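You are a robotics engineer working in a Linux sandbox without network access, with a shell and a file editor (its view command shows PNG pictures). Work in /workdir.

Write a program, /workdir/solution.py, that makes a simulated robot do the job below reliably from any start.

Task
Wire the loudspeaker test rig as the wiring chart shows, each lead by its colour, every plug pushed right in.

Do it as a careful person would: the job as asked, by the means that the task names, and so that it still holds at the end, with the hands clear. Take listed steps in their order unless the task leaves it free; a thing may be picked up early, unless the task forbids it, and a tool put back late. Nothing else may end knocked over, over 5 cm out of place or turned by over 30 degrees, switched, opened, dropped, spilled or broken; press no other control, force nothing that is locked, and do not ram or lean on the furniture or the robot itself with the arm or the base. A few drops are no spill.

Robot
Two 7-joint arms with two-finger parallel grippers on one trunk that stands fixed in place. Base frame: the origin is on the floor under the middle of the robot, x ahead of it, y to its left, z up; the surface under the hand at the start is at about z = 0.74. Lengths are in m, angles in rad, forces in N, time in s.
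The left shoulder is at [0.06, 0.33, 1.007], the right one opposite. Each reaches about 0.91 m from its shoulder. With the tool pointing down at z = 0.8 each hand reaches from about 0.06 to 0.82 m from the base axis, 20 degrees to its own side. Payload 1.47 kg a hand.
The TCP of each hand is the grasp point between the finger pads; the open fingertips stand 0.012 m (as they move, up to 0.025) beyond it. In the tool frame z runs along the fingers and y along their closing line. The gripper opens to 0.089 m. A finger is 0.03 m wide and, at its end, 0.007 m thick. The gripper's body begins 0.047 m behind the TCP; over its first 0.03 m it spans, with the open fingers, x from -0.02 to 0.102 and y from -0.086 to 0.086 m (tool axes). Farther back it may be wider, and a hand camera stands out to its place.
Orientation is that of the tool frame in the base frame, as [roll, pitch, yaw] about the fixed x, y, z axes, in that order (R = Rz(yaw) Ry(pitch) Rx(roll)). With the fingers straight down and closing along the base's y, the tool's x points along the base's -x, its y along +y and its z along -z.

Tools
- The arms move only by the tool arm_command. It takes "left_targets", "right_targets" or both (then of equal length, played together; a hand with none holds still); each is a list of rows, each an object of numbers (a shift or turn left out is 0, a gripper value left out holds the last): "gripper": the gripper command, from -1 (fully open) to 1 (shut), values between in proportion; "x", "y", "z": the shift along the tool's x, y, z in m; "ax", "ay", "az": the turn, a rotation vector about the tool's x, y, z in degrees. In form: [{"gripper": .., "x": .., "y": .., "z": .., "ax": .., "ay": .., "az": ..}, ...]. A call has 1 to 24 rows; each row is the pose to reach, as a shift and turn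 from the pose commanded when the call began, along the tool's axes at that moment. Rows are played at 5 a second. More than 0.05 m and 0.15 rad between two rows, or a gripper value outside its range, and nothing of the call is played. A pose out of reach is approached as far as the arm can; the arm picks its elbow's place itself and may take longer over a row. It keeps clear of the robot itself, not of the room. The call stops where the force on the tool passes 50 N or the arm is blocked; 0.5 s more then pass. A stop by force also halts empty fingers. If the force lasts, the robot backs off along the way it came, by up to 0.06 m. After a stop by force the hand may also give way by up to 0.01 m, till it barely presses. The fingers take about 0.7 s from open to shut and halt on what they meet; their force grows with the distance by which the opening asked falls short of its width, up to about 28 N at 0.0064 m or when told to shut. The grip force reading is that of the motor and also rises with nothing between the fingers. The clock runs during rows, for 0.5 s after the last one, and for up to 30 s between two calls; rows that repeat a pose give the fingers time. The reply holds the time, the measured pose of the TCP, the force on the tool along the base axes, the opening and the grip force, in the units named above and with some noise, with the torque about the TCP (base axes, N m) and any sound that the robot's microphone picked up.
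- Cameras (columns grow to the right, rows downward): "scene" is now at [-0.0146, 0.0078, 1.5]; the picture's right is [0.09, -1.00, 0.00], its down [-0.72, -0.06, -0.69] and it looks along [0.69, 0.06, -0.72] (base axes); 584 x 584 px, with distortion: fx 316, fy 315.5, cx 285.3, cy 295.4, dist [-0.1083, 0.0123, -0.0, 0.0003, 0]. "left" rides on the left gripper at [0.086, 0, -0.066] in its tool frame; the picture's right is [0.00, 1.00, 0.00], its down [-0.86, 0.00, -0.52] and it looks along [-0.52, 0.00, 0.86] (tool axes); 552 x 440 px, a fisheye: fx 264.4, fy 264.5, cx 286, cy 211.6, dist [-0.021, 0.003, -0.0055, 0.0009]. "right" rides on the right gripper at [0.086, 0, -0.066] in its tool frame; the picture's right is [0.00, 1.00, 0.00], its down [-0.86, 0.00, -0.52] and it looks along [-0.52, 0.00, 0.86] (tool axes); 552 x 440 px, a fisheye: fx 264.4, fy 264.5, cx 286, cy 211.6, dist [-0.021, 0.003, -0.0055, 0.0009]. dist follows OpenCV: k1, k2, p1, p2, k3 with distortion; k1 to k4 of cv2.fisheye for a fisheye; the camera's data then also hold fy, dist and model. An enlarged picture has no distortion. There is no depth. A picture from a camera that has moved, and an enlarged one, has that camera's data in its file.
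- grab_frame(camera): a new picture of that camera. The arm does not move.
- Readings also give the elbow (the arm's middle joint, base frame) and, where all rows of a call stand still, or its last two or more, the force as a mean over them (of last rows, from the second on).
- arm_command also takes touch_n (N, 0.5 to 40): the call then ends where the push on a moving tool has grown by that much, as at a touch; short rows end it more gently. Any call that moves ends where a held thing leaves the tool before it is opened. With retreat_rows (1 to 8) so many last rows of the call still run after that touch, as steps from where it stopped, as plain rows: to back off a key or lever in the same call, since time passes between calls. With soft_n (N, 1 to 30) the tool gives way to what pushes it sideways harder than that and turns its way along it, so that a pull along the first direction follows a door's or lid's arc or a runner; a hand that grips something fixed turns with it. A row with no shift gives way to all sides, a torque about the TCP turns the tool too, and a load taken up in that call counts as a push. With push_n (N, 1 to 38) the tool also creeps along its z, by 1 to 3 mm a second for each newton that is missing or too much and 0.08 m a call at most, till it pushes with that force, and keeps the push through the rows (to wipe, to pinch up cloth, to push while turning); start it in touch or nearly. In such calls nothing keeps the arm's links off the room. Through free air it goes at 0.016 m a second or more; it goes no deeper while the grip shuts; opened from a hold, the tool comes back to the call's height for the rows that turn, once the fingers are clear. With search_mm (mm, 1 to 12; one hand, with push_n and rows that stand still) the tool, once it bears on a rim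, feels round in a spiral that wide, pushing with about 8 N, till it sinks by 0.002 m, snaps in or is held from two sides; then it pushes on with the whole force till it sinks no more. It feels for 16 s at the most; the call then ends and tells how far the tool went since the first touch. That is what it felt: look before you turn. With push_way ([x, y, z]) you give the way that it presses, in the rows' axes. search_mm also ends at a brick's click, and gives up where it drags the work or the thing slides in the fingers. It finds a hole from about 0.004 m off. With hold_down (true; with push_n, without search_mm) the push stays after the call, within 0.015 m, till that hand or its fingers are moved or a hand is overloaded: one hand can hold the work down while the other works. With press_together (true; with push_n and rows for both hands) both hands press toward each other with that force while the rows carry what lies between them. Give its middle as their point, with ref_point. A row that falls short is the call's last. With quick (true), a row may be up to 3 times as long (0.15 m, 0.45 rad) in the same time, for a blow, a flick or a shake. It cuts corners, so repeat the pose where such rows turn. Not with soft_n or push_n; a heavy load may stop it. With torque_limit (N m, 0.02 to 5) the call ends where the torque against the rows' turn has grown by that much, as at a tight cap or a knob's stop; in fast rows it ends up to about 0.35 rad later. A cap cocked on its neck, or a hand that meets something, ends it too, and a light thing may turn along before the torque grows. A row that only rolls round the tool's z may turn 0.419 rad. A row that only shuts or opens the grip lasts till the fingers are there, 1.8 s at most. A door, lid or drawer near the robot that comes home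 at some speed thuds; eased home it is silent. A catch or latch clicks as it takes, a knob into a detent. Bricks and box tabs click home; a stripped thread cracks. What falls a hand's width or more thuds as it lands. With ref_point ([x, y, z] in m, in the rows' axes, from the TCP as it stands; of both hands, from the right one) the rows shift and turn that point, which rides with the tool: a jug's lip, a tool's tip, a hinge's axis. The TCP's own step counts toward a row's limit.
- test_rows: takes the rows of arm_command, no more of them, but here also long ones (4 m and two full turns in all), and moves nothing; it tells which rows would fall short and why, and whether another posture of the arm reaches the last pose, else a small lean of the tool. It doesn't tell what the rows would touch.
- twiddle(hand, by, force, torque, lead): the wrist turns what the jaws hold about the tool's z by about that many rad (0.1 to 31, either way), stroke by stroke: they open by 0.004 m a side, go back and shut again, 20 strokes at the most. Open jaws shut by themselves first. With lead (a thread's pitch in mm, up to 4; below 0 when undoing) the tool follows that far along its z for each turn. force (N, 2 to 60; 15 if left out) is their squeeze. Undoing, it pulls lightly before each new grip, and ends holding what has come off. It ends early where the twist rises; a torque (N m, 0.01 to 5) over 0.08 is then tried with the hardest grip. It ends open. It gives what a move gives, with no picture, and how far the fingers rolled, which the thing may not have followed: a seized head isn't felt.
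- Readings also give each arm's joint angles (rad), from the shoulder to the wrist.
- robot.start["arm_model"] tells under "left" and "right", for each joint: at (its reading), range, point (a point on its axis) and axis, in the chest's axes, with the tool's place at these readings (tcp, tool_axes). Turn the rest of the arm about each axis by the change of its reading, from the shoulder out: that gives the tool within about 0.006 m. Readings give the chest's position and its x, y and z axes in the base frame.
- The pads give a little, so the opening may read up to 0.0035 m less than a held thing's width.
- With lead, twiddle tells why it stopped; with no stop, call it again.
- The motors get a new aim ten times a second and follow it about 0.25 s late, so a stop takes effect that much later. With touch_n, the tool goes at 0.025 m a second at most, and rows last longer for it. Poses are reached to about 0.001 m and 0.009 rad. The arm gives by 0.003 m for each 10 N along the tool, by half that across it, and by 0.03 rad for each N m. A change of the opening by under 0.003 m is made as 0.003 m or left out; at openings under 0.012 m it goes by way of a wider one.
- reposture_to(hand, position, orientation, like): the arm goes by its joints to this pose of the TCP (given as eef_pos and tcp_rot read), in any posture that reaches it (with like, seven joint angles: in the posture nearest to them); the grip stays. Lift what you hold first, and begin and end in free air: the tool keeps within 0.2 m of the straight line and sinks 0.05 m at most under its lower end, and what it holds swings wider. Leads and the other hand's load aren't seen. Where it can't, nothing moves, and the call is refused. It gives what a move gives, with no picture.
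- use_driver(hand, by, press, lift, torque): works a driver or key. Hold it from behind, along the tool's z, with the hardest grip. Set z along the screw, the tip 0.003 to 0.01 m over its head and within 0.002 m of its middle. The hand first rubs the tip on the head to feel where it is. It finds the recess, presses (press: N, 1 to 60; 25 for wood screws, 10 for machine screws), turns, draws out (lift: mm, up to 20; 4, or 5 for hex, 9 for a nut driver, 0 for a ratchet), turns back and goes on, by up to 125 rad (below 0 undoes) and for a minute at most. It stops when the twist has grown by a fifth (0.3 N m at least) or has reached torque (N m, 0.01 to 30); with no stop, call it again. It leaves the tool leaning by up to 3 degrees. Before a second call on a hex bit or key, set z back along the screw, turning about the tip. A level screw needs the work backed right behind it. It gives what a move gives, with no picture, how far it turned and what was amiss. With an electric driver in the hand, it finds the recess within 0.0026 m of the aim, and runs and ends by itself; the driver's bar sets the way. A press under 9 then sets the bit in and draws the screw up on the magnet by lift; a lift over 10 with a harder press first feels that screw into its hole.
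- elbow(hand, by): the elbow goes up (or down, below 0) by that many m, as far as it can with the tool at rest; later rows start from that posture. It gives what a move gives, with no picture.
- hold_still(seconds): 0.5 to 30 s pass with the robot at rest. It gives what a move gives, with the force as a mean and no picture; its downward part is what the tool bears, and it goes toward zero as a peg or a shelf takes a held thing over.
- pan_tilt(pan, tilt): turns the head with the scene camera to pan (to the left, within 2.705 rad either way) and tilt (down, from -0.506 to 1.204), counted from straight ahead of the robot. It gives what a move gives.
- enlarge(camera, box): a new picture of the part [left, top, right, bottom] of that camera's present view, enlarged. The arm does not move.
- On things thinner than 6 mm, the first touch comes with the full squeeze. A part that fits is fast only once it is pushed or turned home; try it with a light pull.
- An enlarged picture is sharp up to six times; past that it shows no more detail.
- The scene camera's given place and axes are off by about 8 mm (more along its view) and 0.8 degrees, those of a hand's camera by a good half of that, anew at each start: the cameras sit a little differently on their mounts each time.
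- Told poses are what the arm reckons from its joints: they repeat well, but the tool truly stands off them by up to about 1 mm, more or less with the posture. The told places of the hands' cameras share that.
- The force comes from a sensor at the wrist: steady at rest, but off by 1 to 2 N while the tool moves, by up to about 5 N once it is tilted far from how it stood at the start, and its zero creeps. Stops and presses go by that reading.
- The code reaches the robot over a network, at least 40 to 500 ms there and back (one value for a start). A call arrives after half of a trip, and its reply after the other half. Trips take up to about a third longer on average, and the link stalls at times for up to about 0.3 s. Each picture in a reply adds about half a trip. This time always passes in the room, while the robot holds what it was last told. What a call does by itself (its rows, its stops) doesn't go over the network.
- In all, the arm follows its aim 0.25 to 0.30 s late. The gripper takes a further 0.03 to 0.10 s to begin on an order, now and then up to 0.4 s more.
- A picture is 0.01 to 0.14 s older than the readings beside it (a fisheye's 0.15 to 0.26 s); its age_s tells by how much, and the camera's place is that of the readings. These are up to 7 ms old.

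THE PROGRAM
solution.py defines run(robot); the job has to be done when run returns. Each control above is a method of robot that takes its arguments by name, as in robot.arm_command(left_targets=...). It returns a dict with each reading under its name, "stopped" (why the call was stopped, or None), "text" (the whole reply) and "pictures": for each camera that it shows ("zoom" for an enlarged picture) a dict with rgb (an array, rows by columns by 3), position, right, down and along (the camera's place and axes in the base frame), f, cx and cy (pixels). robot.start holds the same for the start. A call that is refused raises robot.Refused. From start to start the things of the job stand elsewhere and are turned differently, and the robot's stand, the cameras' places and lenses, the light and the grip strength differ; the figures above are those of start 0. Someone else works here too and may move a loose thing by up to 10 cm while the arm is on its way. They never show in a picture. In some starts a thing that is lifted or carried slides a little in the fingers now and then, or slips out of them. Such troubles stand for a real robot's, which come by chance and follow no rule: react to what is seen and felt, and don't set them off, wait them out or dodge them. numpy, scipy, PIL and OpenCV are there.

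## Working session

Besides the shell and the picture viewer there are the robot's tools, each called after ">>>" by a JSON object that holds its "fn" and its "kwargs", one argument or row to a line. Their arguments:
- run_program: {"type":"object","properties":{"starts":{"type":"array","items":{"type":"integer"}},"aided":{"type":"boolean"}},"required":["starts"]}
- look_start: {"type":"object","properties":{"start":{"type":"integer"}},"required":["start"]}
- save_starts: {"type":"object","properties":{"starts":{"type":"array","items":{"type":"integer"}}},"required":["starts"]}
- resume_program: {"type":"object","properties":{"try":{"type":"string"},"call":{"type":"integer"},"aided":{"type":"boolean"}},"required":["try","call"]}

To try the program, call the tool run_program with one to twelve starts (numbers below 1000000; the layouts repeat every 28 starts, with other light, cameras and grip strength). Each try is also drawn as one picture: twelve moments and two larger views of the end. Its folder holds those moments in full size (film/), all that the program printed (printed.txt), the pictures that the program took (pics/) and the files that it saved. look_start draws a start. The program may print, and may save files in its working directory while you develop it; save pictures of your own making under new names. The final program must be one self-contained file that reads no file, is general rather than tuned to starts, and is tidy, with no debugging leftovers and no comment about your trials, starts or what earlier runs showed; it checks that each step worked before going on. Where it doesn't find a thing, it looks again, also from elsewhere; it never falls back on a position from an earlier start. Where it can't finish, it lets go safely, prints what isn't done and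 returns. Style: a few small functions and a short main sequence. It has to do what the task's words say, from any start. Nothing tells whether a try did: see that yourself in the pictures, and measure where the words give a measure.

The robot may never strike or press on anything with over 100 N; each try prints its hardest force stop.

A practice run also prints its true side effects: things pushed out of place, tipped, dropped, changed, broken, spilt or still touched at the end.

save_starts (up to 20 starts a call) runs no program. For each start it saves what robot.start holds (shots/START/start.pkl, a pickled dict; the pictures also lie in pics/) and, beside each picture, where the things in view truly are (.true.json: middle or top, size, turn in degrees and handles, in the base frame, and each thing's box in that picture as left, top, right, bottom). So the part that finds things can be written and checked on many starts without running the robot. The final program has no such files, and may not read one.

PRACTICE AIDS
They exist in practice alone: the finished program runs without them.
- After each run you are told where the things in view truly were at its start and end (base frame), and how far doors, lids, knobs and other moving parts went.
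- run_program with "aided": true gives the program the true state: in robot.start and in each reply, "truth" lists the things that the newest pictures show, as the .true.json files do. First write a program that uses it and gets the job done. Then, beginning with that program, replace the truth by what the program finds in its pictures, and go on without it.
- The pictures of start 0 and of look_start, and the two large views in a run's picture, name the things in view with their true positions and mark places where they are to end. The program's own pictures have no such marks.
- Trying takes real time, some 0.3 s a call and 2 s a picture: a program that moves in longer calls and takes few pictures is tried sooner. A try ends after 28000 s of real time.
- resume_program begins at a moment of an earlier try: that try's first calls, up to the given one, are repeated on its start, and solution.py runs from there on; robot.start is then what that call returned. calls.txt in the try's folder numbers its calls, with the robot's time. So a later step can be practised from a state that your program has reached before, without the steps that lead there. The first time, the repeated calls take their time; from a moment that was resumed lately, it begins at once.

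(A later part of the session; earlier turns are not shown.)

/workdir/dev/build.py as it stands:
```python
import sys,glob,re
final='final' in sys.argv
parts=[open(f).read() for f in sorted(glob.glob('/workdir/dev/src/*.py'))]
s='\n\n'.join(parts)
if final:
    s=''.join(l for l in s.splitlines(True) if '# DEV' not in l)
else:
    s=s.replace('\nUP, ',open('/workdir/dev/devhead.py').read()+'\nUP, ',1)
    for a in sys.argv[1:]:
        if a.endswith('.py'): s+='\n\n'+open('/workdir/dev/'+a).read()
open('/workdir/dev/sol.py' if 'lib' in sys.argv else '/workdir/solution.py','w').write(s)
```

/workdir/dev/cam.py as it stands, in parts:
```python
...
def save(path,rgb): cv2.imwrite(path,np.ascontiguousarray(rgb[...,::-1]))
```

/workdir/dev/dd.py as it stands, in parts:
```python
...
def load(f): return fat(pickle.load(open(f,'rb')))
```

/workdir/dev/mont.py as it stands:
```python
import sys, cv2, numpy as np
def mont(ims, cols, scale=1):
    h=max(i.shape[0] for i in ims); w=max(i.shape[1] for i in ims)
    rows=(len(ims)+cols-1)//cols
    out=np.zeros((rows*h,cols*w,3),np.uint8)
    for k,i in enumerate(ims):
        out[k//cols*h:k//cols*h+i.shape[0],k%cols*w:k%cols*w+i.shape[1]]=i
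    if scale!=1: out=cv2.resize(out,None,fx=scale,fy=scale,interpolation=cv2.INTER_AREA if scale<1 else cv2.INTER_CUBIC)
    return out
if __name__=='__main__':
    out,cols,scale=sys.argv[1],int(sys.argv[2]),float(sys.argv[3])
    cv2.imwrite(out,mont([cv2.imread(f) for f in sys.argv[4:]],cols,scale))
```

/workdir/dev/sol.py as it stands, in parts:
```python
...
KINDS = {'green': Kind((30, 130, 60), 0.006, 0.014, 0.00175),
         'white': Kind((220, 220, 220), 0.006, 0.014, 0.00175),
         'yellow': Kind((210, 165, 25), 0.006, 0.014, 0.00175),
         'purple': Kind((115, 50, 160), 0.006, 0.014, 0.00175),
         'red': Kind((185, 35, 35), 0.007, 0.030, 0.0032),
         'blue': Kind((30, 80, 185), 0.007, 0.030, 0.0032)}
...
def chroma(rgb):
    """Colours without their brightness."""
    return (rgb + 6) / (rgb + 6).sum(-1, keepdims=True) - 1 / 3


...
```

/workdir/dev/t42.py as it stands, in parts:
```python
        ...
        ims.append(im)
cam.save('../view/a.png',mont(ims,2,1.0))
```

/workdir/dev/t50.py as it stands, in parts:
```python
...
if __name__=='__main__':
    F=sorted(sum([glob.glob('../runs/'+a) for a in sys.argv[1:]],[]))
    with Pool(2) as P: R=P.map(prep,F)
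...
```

>>> {"fn": "run_program", "kwargs": {
  "starts": [421,423,425,427,429,431,433,435,437,439,441,448],
  "aided": false
}}

```text
start 421: the program ran to its end; ended at 842 s after 669 calls; force stops 0; side effects: none; picture: runs/089_start421/film.png
truly, at the start (base frame, m): green lead middle [0.476, 0.083, 0.743]; green plug middle [0.284, 0.085, 0.746], turned -93.0 degrees; green plug middle [0.67, 0.083, 0.746], turned 92.0 degrees; white lead middle [0.551, 0.112, 0.743]; white plug middle [0.358, 0.115, 0.746], turned -94.0 degrees; white plug middle [0.744, 0.11, 0.746], turned 91.0 degrees; red lead middle [0.547, 0.145, 0.743]; red plug middle [0.346, 0.145, 0.747], turned -93.0 degrees; red plug middle [0.748, 0.146, 0.747], turned 92.0 degrees; yellow lead middle [0.523, 0.175, 0.743]; yellow plug middle [0.33, 0.175, 0.746], turned 102.0 degrees; yellow plug middle [0.716, 0.175, 0.746], turned 96.0 degrees; blue lead middle [0.554, 0.213, 0.743]; blue plug middle [0.353, 0.217, 0.747], turned -94.0 degrees; blue plug middle [0.755, 0.21, 0.747], turned 92.0 degrees; purple lead middle [0.456, 0.231, 0.743]
truly, at the end (base frame, m): green lead middle [0.421, -0.064, 0.879]; green plug middle [0.33, -0.033, 0.798], turned 179.0 degrees; green plug middle [0.528, -0.033, 0.798], turned 93.0 degrees; white lead middle [0.355, -0.07, 0.885]; white plug middle [0.296, -0.033, 0.798], turned -120.0 degrees; white plug middle [0.395, -0.033, 0.798], turned 134.0 degrees; red lead middle [0.685, -0.074, 0.878]; red plug middle [0.63, -0.033, 0.79], turned -91.0 degrees; red plug middle [0.763, -0.033, 0.79], turned -1.0 degrees; yellow lead middle [0.563, -0.05, 0.864]; yellow plug middle [0.429, -0.033, 0.798], turned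 -103.0 degrees; yellow plug middle [0.695, -0.033, 0.798], turned 111.0 degrees; blue lead middle [0.647, -0.067, 0.886]; blue plug middle [0.596, -0.033, 0.79], turned -145.0 degrees; blue plug middle [0.729, -0.033, 0.79], turned 107.0 degrees; purple lead middle [0.532, -0.059, 0.89]
All plugs are in.

start 423: the program ran to its end; ended at 850 s after 665 calls; force stops 0; side effects: none; picture: runs/089_start423/film.png
truly, at the start (base frame, m): green lead middle [0.47, 0.12, 0.743]; green plug middle [0.277, 0.117, 0.746], turned -92.0 degrees; green plug middle [0.663, 0.125, 0.746], turned 93.0 degrees; white lead middle [0.521, 0.155, 0.743]; white plug middle [0.328, 0.147, 0.746], turned -90.0 degrees; white plug middle [0.714, 0.164, 0.746], turned 95.0 degrees; red lead middle [0.547, 0.195, 0.743]; red plug middle [0.346, 0.195, 0.747], turned -93.0 degrees; red plug middle [0.748, 0.195, 0.747], turned 92.0 degrees; yellow lead middle [0.523, 0.225, 0.743]; yellow plug middle [0.33, 0.225, 0.746], turned 102.0 degrees; yellow plug middle [0.716, 0.225, 0.746], turned 95.0 degrees; blue lead middle [0.547, 0.255, 0.743]; blue plug middle [0.346, 0.255, 0.747], turned -94.0 degrees; blue plug middle [0.748, 0.255, 0.747], turned 93.0 degrees; purple lead middle [0.527, 0.286, 0.743]
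truly, at the end (base frame, m): green lead middle [0.425, -0.029, 0.857]; green plug middle [0.33, 0.017, 0.798], turned -126.0 degrees; green plug middle [0.528, 0.017, 0.798], turned 67.0 degrees; white lead middle [0.356, -0.019, 0.886]; white plug middle [0.296, 0.017, 0.798], turned -109.0 degrees; white plug middle [0.395, 0.017, 0.798], turned 124.0 degrees; red lead middle [0.7, -0.02, 0.885]; red plug middle [0.63, 0.017, 0.79], turned -70.0 degrees; red plug middle [0.763, 0.017, 0.79], turned 83.0 degrees; yellow lead middle [0.564, -0.004, 0.863]; yellow plug middle [0.429, 0.017, 0.798], turned -103.0 degrees; yellow plug middle [0.695, 0.017, 0.798], turned 115.0 degrees; blue lead middle [0.676, -0.011, 0.89]; blue plug middle [0.596, 0.017, 0.79], turned -88.0 degrees; blue plug middle [0.729, 0.017, 0.79], turned 115.0 degrees; purple lead middle [0.561, 0.007, 0.864]
All plugs are in.

start 425: the program ran to its end; ended at 979 s after 670 calls; force stops 0; side effects: none; picture: runs/089_start425/film.png
truly, at the start (base frame, m): green lead middle [0.608, 0.081, 0.743]; green plug middle [0.415, 0.077, 0.746], turned -91.0 degrees; green plug middle [0.801, 0.086, 0.746], turned 93.0 degrees; white lead middle [0.475, 0.107, 0.743]; white plug middle [0.282, 0.1, 0.746], turned -90.0 degrees; white plug middle [0.668, 0.116, 0.746], turned 92.0 degrees; red lead middle [0.584, 0.143, 0.743]; red plug middle [0.383, 0.144, 0.747], turned -94.0 degrees; red plug middle [0.785, 0.142, 0.747], turned 92.0 degrees; yellow lead middle [0.523, 0.175, 0.743]; yellow plug middle [0.33, 0.175, 0.746], turned 102.0 degrees; yellow plug middle [0.716, 0.175, 0.746], turned 96.0 degrees; blue lead middle [0.547, 0.205, 0.743]; blue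 plug middle [0.346, 0.205, 0.747], turned -94.0 degrees; blue plug middle [0.748, 0.205, 0.747], turned 93.0 degrees; purple lead middle [0.523, 0.235, 0.743]
truly, at the end (base frame, m): green lead middle [0.421, -0.075, 0.867]; green plug middle [0.33, -0.033, 0.798], turned -123.0 degrees; green plug middle [0.528, -0.033, 0.798], turned 46.0 degrees; white lead middle [0.358, -0.081, 0.87]; white plug middle [0.296, -0.033, 0.798], turned -120.0 degrees; white plug middle [0.395, -0.033, 0.798], turned 123.0 degrees; red lead middle [0.685, -0.077, 0.874]; red plug middle [0.63, -0.033, 0.79], turned -90.0 degrees; red plug middle [0.763, -0.033, 0.79], turned -5.0 degrees; yellow lead middle [0.563, -0.056, 0.862]; yellow plug middle [0.429, -0.033, 0.798], turned -103.0 degrees; yellow plug middle [0.695, -0.033, 0.798], turned 110.0 degrees; blue lead middle [0.684, -0.061, 0.884]; blue plug middle [0.596, -0.033, 0.79], turned -86.0 degrees; blue plug middle [0.729, -0.033, 0.79], turned 141.0 degrees; purple lead middle [0.559, -0.045, 0.863]
All plugs are in.

start 427: the program ran to its end; ended at 1084 s after 712 calls; force stops 0; side effects: none; picture: runs/089_start427/film.png
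truly, at the start (base frame, m): green lead middle [0.596, 0.077, 0.743]; green plug middle [0.403, 0.068, 0.746], turned -97.0 degrees; green plug middle [0.788, 0.097, 0.746], turned 95.0 degrees; white lead middle [0.492, 0.086, 0.743]; white plug middle [0.301, 0.064, 0.746], turned -85.0 degrees; white plug middle [0.684, 0.107, 0.746], turned 97.0 degrees; red lead middle [0.547, 0.145, 0.743]; red plug middle [0.346, 0.145, 0.747], turned -93.0 degrees; red plug middle [0.748, 0.145, 0.747], turned 92.0 degrees; yellow lead middle [0.523, 0.175, 0.743]; yellow plug middle [0.33, 0.175, 0.746], turned 102.0 degrees; yellow plug middle [0.716, 0.175, 0.746], turned 95.0 degrees; blue lead middle [0.547, 0.205, 0.743]; blue plug middle [0.346, 0.205, 0.747], turned -94.0 degrees; blue plug middle [0.748, 0.205, 0.747], turned 93.0 degrees; purple lead middle [0.523, 0.235, 0.743]
truly, at the end (base frame, m): green lead middle [0.424, -0.064, 0.878]; green plug middle [0.33, -0.033, 0.798], turned -93.0 degrees; green plug middle [0.528, -0.033, 0.798], turned 98.0 degrees; white lead middle [0.343, -0.051, 0.827]; white plug middle [0.296, -0.033, 0.798], turned -123.0 degrees; white plug middle [0.395, -0.033, 0.798], turned 31.0 degrees; red lead middle [0.697, -0.063, 0.89]; red plug middle [0.63, -0.033, 0.79], turned -71.0 degrees; red plug middle [0.763, -0.033, 0.79], turned 41.0 degrees; yellow lead middle [0.566, -0.041, 0.856]; yellow plug middle [0.429, -0.033, 0.798], turned -102.0 degrees; yellow plug middle [0.695, -0.033, 0.798], turned 113.0 degrees; blue lead middle [0.697, -0.045, 0.862]; blue plug middle [0.596, -0.033, 0.79], turned 46.0 degrees; blue plug middle [0.729, -0.033, 0.79], turned -8.0 degrees; purple lead middle [0.489, -0.063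, 0.887]
All plugs are in.

start 429: the program ran to its end; ended at 899 s after 657 calls; force stops 0; side effects: none; picture: runs/089_start429/film.png
truly, at the start (base frame, m): green lead middle [0.636, 0.23, 0.744]; green plug middle [0.451, 0.275, 0.746], turned -106.0 degrees; green plug middle [0.828, 0.219, 0.746], turned 89.0 degrees; white lead middle [0.534, 0.234, 0.743]; white plug middle [0.342, 0.223, 0.746], turned -98.0 degrees; white plug middle [0.727, 0.249, 0.746], turned 95.0 degrees; red lead middle [0.631, 0.279, 0.743]; red plug middle [0.431, 0.293, 0.747], turned -96.0 degrees; red plug middle [0.832, 0.266, 0.747], turned 88.0 degrees; yellow lead middle [0.573, 0.325, 0.743]; yellow plug middle [0.38, 0.325, 0.746], turned 102.0 degrees; yellow plug middle [0.766, 0.325, 0.746], turned 95.0 degrees; blue lead middle [0.597, 0.355, 0.743]; blue plug middle [0.396, 0.355, 0.747], turned -94.0 degrees; blue plug middle [0.798, 0.355, 0.747], turned 93.0 degrees; purple lead middle [0.573, 0.385, 0.743]
truly, at the end (base frame, m): green lead middle [0.473, 0.091, 0.885]; green plug middle [0.38, 0.117, 0.798], turned -124.0 degrees; green plug middle [0.578, 0.117, 0.798], turned 70.0 degrees; white lead middle [0.404, 0.088, 0.891]; white plug middle [0.346, 0.117, 0.798], turned -105.0 degrees; white plug middle [0.445, 0.117, 0.798], turned 132.0 degrees; red lead middle [0.741, 0.079, 0.884]; red plug middle [0.68, 0.117, 0.79], turned -78.0 degrees; red plug middle [0.813, 0.117, 0.79], turned 34.0 degrees; yellow lead middle [0.614, 0.102, 0.863]; yellow plug middle [0.479, 0.117, 0.798], turned -104.0 degrees; yellow plug middle [0.745, 0.117, 0.798], turned 111.0 degrees; blue lead middle [0.721, 0.093, 0.893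]; blue plug middle [0.646, 0.117, 0.79], turned -91.0 degrees; blue plug middle [0.779, 0.117, 0.79], turned 115.0 degrees; purple lead middle [0.602, 0.113, 0.849]
All plugs are in.

start 431: the program ran to its end; ended at 836 s after 656 calls; force stops 0; side effects: none; picture: runs/089_start431/film.png
truly, at the start (base frame, m): green lead middle [0.613, 0.219, 0.743]; green plug middle [0.42, 0.226, 0.746], turned -94.0 degrees; white lead middle [0.534, 0.244, 0.743]; white plug middle [0.341, 0.228, 0.746], turned -88.0 degrees; white plug middle [0.726, 0.261, 0.746], turned 97.0 degrees; red lead middle [0.597, 0.295, 0.743]; red plug middle [0.396, 0.295, 0.747], turned -93.0 degrees; red plug middle [0.798, 0.295, 0.747], turned 92.0 degrees; yellow lead middle [0.573, 0.325, 0.743]; yellow plug middle [0.38, 0.325, 0.746], turned 102.0 degrees; yellow plug middle [0.766, 0.325, 0.746], turned 95.0 degrees; blue lead middle [0.628, 0.355, 0.743]; blue plug middle [0.427, 0.354, 0.747], turned -93.0 degrees; blue plug middle [0.829, 0.357, 0.747], turned 93.0 degrees; purple lead middle [0.573, 0.385, 0.743]; purple plug middle [0.38, 0.385, 0.746], turned 102.0 degrees
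truly, at the end (base frame, m): green lead middle [0.482, 0.075, 0.869]; green plug middle [0.38, 0.117, 0.798], turned -105.0 degrees; green plug middle [0.578, 0.117, 0.798], turned 128.0 degrees; white lead middle [0.395, 0.062, 0.86]; white plug middle [0.346, 0.117, 0.798], turned -120.0 degrees; white plug middle [0.445, 0.117, 0.798], turned 51.0 degrees; red lead middle [0.742, 0.078, 0.885]; red plug middle [0.68, 0.117, 0.79], turned -77.0 degrees; red plug middle [0.813, 0.117, 0.79], turned -5.0 degrees; yellow lead middle [0.614, 0.102, 0.861]; yellow plug middle [0.479, 0.117, 0.798], turned -104.0 degrees; yellow plug middle [0.745, 0.117, 0.798], turned 112.0 degrees; blue lead middle [0.721, 0.093, 0.893]; blue plug middle [0.646, 0.117, 0.79], turned -90.0 degrees; blue plug middle [0.779, 0.117, 0.79], turned 113.0 degrees; purple lead middle [0.603, 0.114, 0.847]
All plugs are in.

start 433: the program ran to its end; ended at 1148 s after 661 calls; force stops 0; side effects: none; picture: runs/089_start433/film.png
truly, at the start (base frame, m): green lead middle [0.535, 0.125, 0.743]; green plug middle [0.342, 0.136, 0.746], turned -96.0 degrees; green plug middle [0.727, 0.115, 0.746], turned 89.0 degrees; white lead middle [0.523, 0.165, 0.743]; white plug middle [0.33, 0.165, 0.746], turned -93.0 degrees; white plug middle [0.716, 0.166, 0.746], turned 92.0 degrees; red lead middle [0.547, 0.195, 0.743]; red plug middle [0.346, 0.195, 0.747], turned -93.0 degrees; red plug middle [0.748, 0.196, 0.747], turned 92.0 degrees; yellow lead middle [0.523, 0.225, 0.743]; yellow plug middle [0.33, 0.225, 0.746], turned 103.0 degrees; yellow plug middle [0.716, 0.225, 0.746], turned 97.0 degrees; blue lead middle [0.625, 0.29, 0.744]; blue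 plug middle [0.429, 0.248, 0.747], turned -83.0 degrees; blue plug middle [0.822, 0.323, 0.747], turned 91.0 degrees; purple lead middle [0.523, 0.285, 0.743]
truly, at the end (base frame, m): green lead middle [0.423, -0.029, 0.855]; green plug middle [0.33, 0.017, 0.798], turned -119.0 degrees; green plug middle [0.528, 0.017, 0.798], turned 55.0 degrees; white lead middle [0.355, -0.019, 0.887]; white plug middle [0.296, 0.017, 0.798], turned -104.0 degrees; white plug middle [0.395, 0.017, 0.798], turned 120.0 degrees; red lead middle [0.699, -0.021, 0.884]; red plug middle [0.63, 0.017, 0.79], turned -75.0 degrees; yellow lead middle [0.564, -0.005, 0.862]; yellow plug middle [0.429, 0.017, 0.798], turned -103.0 degrees; yellow plug middle [0.695, 0.017, 0.798], turned 111.0 degrees; blue lead middle [0.678, -0.012, 0.888]; blue plug middle [0.596, 0.017, 0.79], turned -99.0 degrees; blue plug middle [0.729, 0.017, 0.79], turned 132.0 degrees; purple lead middle [0.561, 0.006, 0.863]; purple plug middle [0.463, 0.017, 0.798], turned -106.0 degrees
All plugs are in.

start 435: the program ran to its end; ended at 1039 s after 659 calls; force stops 0; side effects: none; picture: runs/089_start435/film.png
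truly, at the start (base frame, m): green lead middle [0.595, 0.253, 0.743]; green plug middle [0.402, 0.243, 0.746], turned -85.0 degrees; green plug middle [0.787, 0.261, 0.746], turned 95.0 degrees; white lead middle [0.506, 0.233, 0.743]; white plug middle [0.314, 0.217, 0.746], turned 97.0 degrees; white plug middle [0.691, 0.277, 0.746], turned -58.0 degrees; red lead middle [0.56, 0.286, 0.743]; red plug middle [0.359, 0.279, 0.747], turned -93.0 degrees; red plug middle [0.761, 0.293, 0.747], turned 95.0 degrees; yellow lead middle [0.523, 0.325, 0.743]; yellow plug middle [0.33, 0.325, 0.746], turned 102.0 degrees; yellow plug middle [0.716, 0.325, 0.746], turned 96.0 degrees; blue lead middle [0.547, 0.355, 0.743]; blue plug middle [0.346, 0.355, 0.747], turned -94.0 degrees; blue plug middle [0.748, 0.355, 0.747], turned 93.0 degrees; purple lead middle [0.523, 0.385, 0.743]
truly, at the end (base frame, m): green lead middle [0.437, 0.084, 0.879]; green plug middle [0.33, 0.117, 0.798], turned -104.0 degrees; green plug middle [0.528, 0.117, 0.798], turned 136.0 degrees; white lead middle [0.349, 0.071, 0.879]; white plug middle [0.296, 0.117, 0.798], turned -111.0 degrees; white plug middle [0.395, 0.117, 0.798], turned 83.0 degrees; red lead middle [0.697, 0.08, 0.884]; red plug middle [0.63, 0.117, 0.79], turned -91.0 degrees; red plug middle [0.763, 0.117, 0.79], turned 73.0 degrees; yellow lead middle [0.565, 0.101, 0.867]; yellow plug middle [0.429, 0.117, 0.798], turned -100.0 degrees; yellow plug middle [0.695, 0.117, 0.798], turned 137.0 degrees; blue lead middle [0.683, 0.094, 0.888]; blue plug middle [0.596, 0.117, 0.79], turned -91.0 degrees; blue plug middle [0.729, 0.117, 0.79], turned 117.0 degrees; purple lead middle [0.553, 0.115, 0.847]
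All plugs are in.

start 437: the program ran to its end; ended at 983 s after 651 calls; force stops 0; side effects: none; picture: runs/089_start437/film.png
truly, at the start (base frame, m): green lead middle [0.498, 0.22, 0.743]; green plug middle [0.305, 0.226, 0.746], turned -94.0 degrees; green plug middle [0.691, 0.217, 0.746], turned 91.0 degrees; white lead middle [0.585, 0.257, 0.743]; white plug middle [0.392, 0.262, 0.746], turned -94.0 degrees; white plug middle [0.778, 0.253, 0.746], turned 91.0 degrees; red lead middle [0.555, 0.294, 0.743]; red plug middle [0.354, 0.296, 0.747], turned -94.0 degrees; red plug middle [0.756, 0.292, 0.747], turned 92.0 degrees; yellow lead middle [0.523, 0.325, 0.743]; yellow plug middle [0.33, 0.325, 0.746], turned 102.0 degrees; yellow plug middle [0.716, 0.325, 0.746], turned 96.0 degrees; blue lead middle [0.547, 0.355, 0.743]; blue plug middle [0.346, 0.355, 0.747], turned -94.0 degrees; blue plug middle [0.748, 0.355, 0.747], turned 93.0 degrees; purple lead middle [0.523, 0.385, 0.743]
truly, at the end (base frame, m): green lead middle [0.421, 0.086, 0.879]; green plug middle [0.33, 0.117, 0.798], turned 173.0 degrees; green plug middle [0.528, 0.117, 0.798], turned 92.0 degrees; white lead middle [0.356, 0.081, 0.885]; white plug middle [0.296, 0.117, 0.798], turned -122.0 degrees; white plug middle [0.395, 0.117, 0.798], turned 141.0 degrees; red lead middle [0.696, 0.077, 0.882]; red plug middle [0.63, 0.117, 0.79], turned -92.0 degrees; yellow lead middle [0.565, 0.098, 0.863]; yellow plug middle [0.429, 0.117, 0.798], turned -103.0 degrees; blue lead middle [0.681, 0.089, 0.887]; blue plug middle [0.596, 0.117, 0.79], turned -92.0 degrees; blue plug middle [0.729, 0.117, 0.79], turned 116.0 degrees; purple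 lead middle [0.553, 0.114, 0.848]; purple plug middle [0.463, 0.117, 0.798], turned -104.0 degrees; purple plug middle [0.562, 0.117, 0.798], turned 135.0 degrees
All plugs are in.

start 439: the program ran to its end; ended at 922 s after 658 calls; force stops 0; side effects: none; picture: runs/089_start439/film.png
truly, at the start (base frame, m): green lead middle [0.532, 0.166, 0.743]; green plug middle [0.339, 0.165, 0.746], turned -92.0 degrees; green plug middle [0.725, 0.169, 0.746], turned 93.0 degrees; white lead middle [0.562, 0.211, 0.743]; white plug middle [0.369, 0.211, 0.746], turned -93.0 degrees; white plug middle [0.755, 0.212, 0.746], turned 92.0 degrees; red lead middle [0.597, 0.245, 0.743]; red plug middle [0.396, 0.245, 0.747], turned -93.0 degrees; red plug middle [0.798, 0.245, 0.747], turned 92.0 degrees; yellow lead middle [0.573, 0.275, 0.743]; yellow plug middle [0.38, 0.275, 0.746], turned 102.0 degrees; yellow plug middle [0.766, 0.275, 0.746], turned 95.0 degrees; blue lead middle [0.597, 0.305, 0.743]; blue plug middle [0.396, 0.305, 0.747], turned -94.0 degrees; blue plug middle [0.798, 0.305, 0.747], turned 93.0 degrees; purple lead middle [0.573, 0.335, 0.743]
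truly, at the end (base frame, m): green lead middle [0.481, 0.023, 0.867]; green plug middle [0.38, 0.067, 0.798], turned -107.0 degrees; green plug middle [0.578, 0.067, 0.798], turned 122.0 degrees; white lead middle [0.409, 0.036, 0.89]; white plug middle [0.346, 0.067, 0.798], turned -106.0 degrees; white plug middle [0.445, 0.067, 0.798], turned 142.0 degrees; red lead middle [0.738, 0.025, 0.88]; red plug middle [0.68, 0.067, 0.79], turned -76.0 degrees; red plug middle [0.813, 0.067, 0.79], turned 6.0 degrees; yellow lead middle [0.614, 0.048, 0.861]; yellow plug middle [0.479, 0.067, 0.798], turned -104.0 degrees; yellow plug middle [0.745, 0.067, 0.798], turned 111.0 degrees; blue lead middle [0.723, 0.041, 0.892]; blue plug middle [0.646, 0.067, 0.79], turned -91.0 degrees; blue plug middle [0.779, 0.067, 0.79], turned 111.0 degrees; purple lead middle [0.602, 0.062, 0.848]
All plugs are in.

start 441: the program ran to its end; ended at 1006 s after 674 calls; force stops 0; side effects: none; picture: runs/089_start441/film.png
truly, at the start (base frame, m): green lead middle [0.487, 0.072, 0.743]; green plug middle [0.294, 0.083, 0.746], turned -96.0 degrees; green plug middle [0.679, 0.063, 0.746], turned 89.0 degrees; white lead middle [0.52, 0.111, 0.743]; white plug middle [0.327, 0.113, 0.746], turned -93.0 degrees; white plug middle [0.713, 0.11, 0.746], turned 92.0 degrees; red lead middle [0.556, 0.143, 0.743]; red plug middle [0.355, 0.144, 0.747], turned -93.0 degrees; red plug middle [0.757, 0.143, 0.747], turned 92.0 degrees; yellow lead middle [0.523, 0.175, 0.743]; yellow plug middle [0.33, 0.175, 0.746], turned 102.0 degrees; yellow plug middle [0.716, 0.175, 0.746], turned 95.0 degrees; blue lead middle [0.578, 0.207, 0.743]; blue plug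 middle [0.377, 0.209, 0.747], turned -94.0 degrees; blue plug middle [0.779, 0.206, 0.747], turned 92.0 degrees; purple lead middle [0.524, 0.251, 0.743]
truly, at the end (base frame, m): green lead middle [0.42, -0.066, 0.877]; green plug middle [0.33, -0.033, 0.798], turned 172.0 degrees; green plug middle [0.528, -0.033, 0.798], turned 93.0 degrees; white lead middle [0.356, -0.066, 0.888]; white plug middle [0.296, -0.033, 0.798], turned -119.0 degrees; white plug middle [0.395, -0.033, 0.798], turned 144.0 degrees; red lead middle [0.693, -0.074, 0.88]; red plug middle [0.63, -0.033, 0.79], turned -91.0 degrees; red plug middle [0.763, -0.033, 0.79], turned 51.0 degrees; yellow lead middle [0.563, -0.053, 0.863]; yellow plug middle [0.429, -0.033, 0.798], turned -100.0 degrees; yellow plug middle [0.695, -0.033, 0.798], turned 111.0 degrees; blue lead middle [0.674, -0.061, 0.89]; blue plug middle [0.596, -0.033, 0.79], turned -91.0 degrees; blue plug middle [0.729, -0.033, 0.79], turned 124.0 degrees; purple lead middle [0.536, -0.061, 0.887]
All plugs are in.

start 448: the program ran to its end; ended at 1121 s after 768 calls; force stops 0; side effects: none; picture: runs/089_start448/film.png
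truly, at the start (base frame, m): green lead middle [0.629, -0.167, 0.743]; green plug middle [0.494, -0.029, 0.746], turned -138.0 degrees; green plug middle [0.765, -0.304, 0.746], turned 47.0 degrees; white lead middle [0.643, -0.131, 0.743]; white plug middle [0.509, 0.008, 0.746], turned -139.0 degrees; white plug middle [0.778, -0.27, 0.746], turned 46.0 degrees; red lead middle [0.666, -0.108, 0.743]; red plug middle [0.524, 0.035, 0.747], turned -138.0 degrees; red plug middle [0.808, -0.25, 0.747], turned 47.0 degrees; yellow lead middle [0.67, -0.07, 0.743]; yellow plug middle [0.534, 0.067, 0.746], turned 57.0 degrees; yellow plug middle [0.807, -0.206, 0.746], turned 50.0 degrees; blue lead middle [0.758, -0.092, 0.743]; blue plug middle [0.609, 0.043, 0.747], turned -135.0 degrees; blue plug middle [0.908, -0.226, 0.747], turned 50.0 degrees; purple lead middle [0.687, 0.034, 0.743]
truly, at the end (base frame, m): green lead middle [0.441, -0.189, 0.855]; green plug middle [0.387, -0.08, 0.798], turned -78.0 degrees; green plug middle [0.526, -0.22, 0.798], turned -94.0 degrees; white lead middle [0.412, -0.119, 0.822]; white plug middle [0.363, -0.056, 0.798], turned -77.0 degrees; white plug middle [0.432, -0.126, 0.798], turned -75.0 degrees; red lead middle [0.622, -0.373, 0.856]; red plug middle [0.599, -0.292, 0.79], turned 46.0 degrees; red plug middle [0.693, -0.386, 0.79], turned -52.0 degrees; yellow lead middle [0.548, -0.258, 0.868]; yellow plug middle [0.457, -0.15, 0.798], turned -92.0 degrees; yellow plug middle [0.645, -0.338, 0.798], turned 134.0 degrees; blue lead middle [0.655, -0.343, 0.838]; blue plug middle [0.575, -0.268, 0.79], turned -105.0 degrees; blue plug middle [0.669, -0.362, 0.79], turned -140.0 degrees; purple lead middle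 [0.539, -0.251, 0.867]
All plugs are in.
```

```bash
cd /workdir; md5sum solution.py; ls runs/089_start421 runs/089_start421/film; ls runs/089_start421/pics | wc -l; ls runs/089_start421/pics | tail -12; tail -12 runs/089_start421/calls.txt; cat runs/089_start421/pics/$(ls runs/089_start421/pics | grep json | tail -1)
```

```text
cf0347c1f1b1a713b18d383d16a7303f  solution.py
runs/089_start421:
calls.txt
film
film.png
pics
printed.txt
solution.py

runs/089_start421/film:
00_0s.png
01_45s.png
02_73s.png
03_111s.png
04_158s.png
05_219s.png
06_272s.png
07_373s.png
08_515s.png
09_671s.png
10_747s.png
11_842s.png
192
670_zoom.json
670_zoom.png
672_zoom.json
672_zoom.png
677_zoom.json
677_zoom.png
680_zoom.json
680_zoom.png
690_zoom.json
690_zoom.png
720_zoom.json
720_zoom.png
658 828.6 s arm_command
659 829.6 s arm_command
660 830.5 s arm_command
661 831.5 s arm_command
662 832.5 s arm_command
663 833.5 s arm_command
664 834.9 s arm_command
665 836.2 s arm_command
666 837.3 s hold_still
667 837.3 s enlarge
668 840.4 s arm_command
669 841.8 s arm_command
{"position": [0.5628, 0.0808, 0.937], "right": [-1.0, -0.0011, 0.0017], "down": [-0.0019, 0.6985, -0.7156], "along": [-0.0004, -0.7156, -0.6985], "f": 1530.7, "cx": 294.0, "cy": 133.4, "age_s": 0.245}
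```

View /workdir/runs/089_start433/film.png

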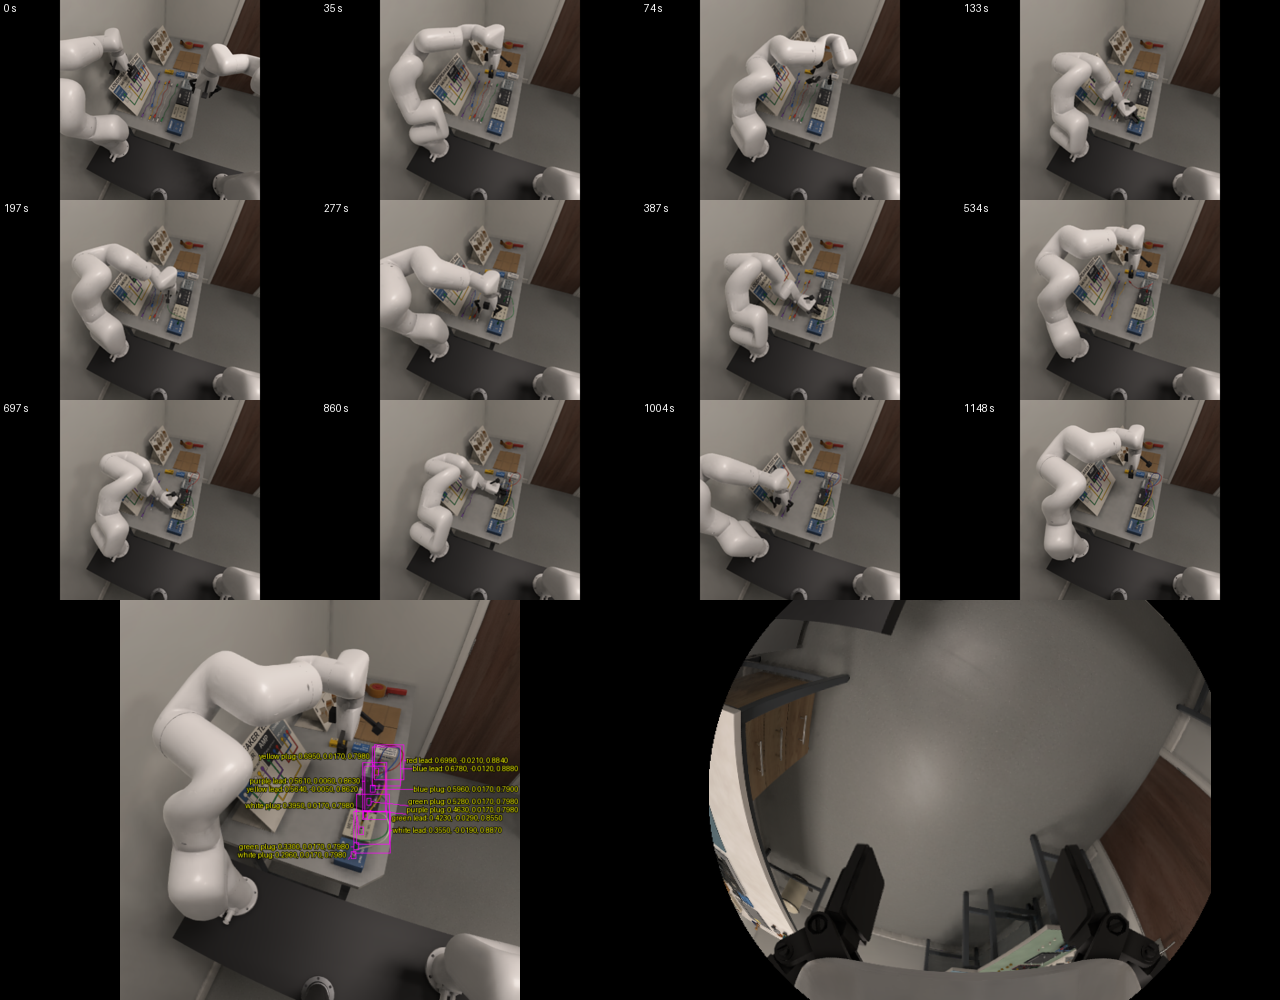

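```bash
cd /workdir/dev; cat > t52.py <<'E'
import sys,glob,json,cv2,numpy as np,cam
from mont import mont
from sol import KINDS,chroma
# usage: cols scale run:colour,colour ...
def seats(r):
    out=[]
    for f in sorted(glob.glob(r+'/pics/*_zoom.json'),key=lambda f:int(f.split('/')[-1].split('_')[0])):
        j=json.load(open(f))
        if 0.925<j['position'][2]<0.95 and -0.76<j['along'][2]<-0.64 and j['f']>1000 and int(f.split('/')[-1].split('_')[0])>45:
            im=cv2.imread(f[:-4]+'png')[...,::-1]; h,w=im.shape[:2]
            c=chroma(im[int(.42*h):int(.62*h),int(.42*w):int(.58*w)].reshape(-1,3).astype(float))
            votes={k:np.sum(np.linalg.norm(c-0.9*chroma(np.array(v.rgb,float)),axis=1)<0.1)*(0.2 if k=='white' else 1) for k,v in KINDS.items()}
            out.append((max(votes,key=votes.get),f,im))
    return out
ims=[]
for a in sys.argv[3:]:
    pat,cols=a.split(':')
    for r in sorted(glob.glob('../runs/'+pat)):
        S=seats(r); print(r[8:],''.join(s[0][0] for s in S))
        for k,f,im in S:
            if k in cols.split(','):
                h,w=im.shape[:2]; im=np.uint8(255*(im[int(.15*h):int(.95*h),int(.27*w):int(.73*w)]/255)**0.7).copy()
                cv2.putText(im,r[-3:]+' '+f.split('/')[-1][:3],(5,25),0,0.8,(255,255,0),2); ims.append(im)
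cam.save('../view/a.png',mont(ims,int(sys.argv[1]),float(sys.argv[2])))
E
python3 build.py lib; python3 t52.py 8 0.75 '089_*:purple' '089_start433:red' '089_start437:red,yellow'
```

```text
089_start421 ggggwwwwrryyyybbwppp
089_start423 ggggwwwwrryyyybbpppp
089_start425 ggggwwwwrryyyybbwppp
089_start427 ggggwwwwrryyyyppppbb
089_start429 ggggwwwwrryyyybbwppp
089_start431 wwwwggggrryyyybbwppp
089_start433 ggggwwwwrryyyybbwppp
089_start435 wwwwggggrryyyybbwppp
089_start437 ggggwwwwrryyyybbwppp
089_start439 ggggwwwwrryyyybbpppp
089_start441 ggggwwwwrryyyybbwppp
089_start448 ggggwwwwrryyyyyyyyyyyyyyyybbpppp
089_start433 ggggwwwwrryyyybbwppp
089_start437 ggggwwwwrryyyybbwppp
```

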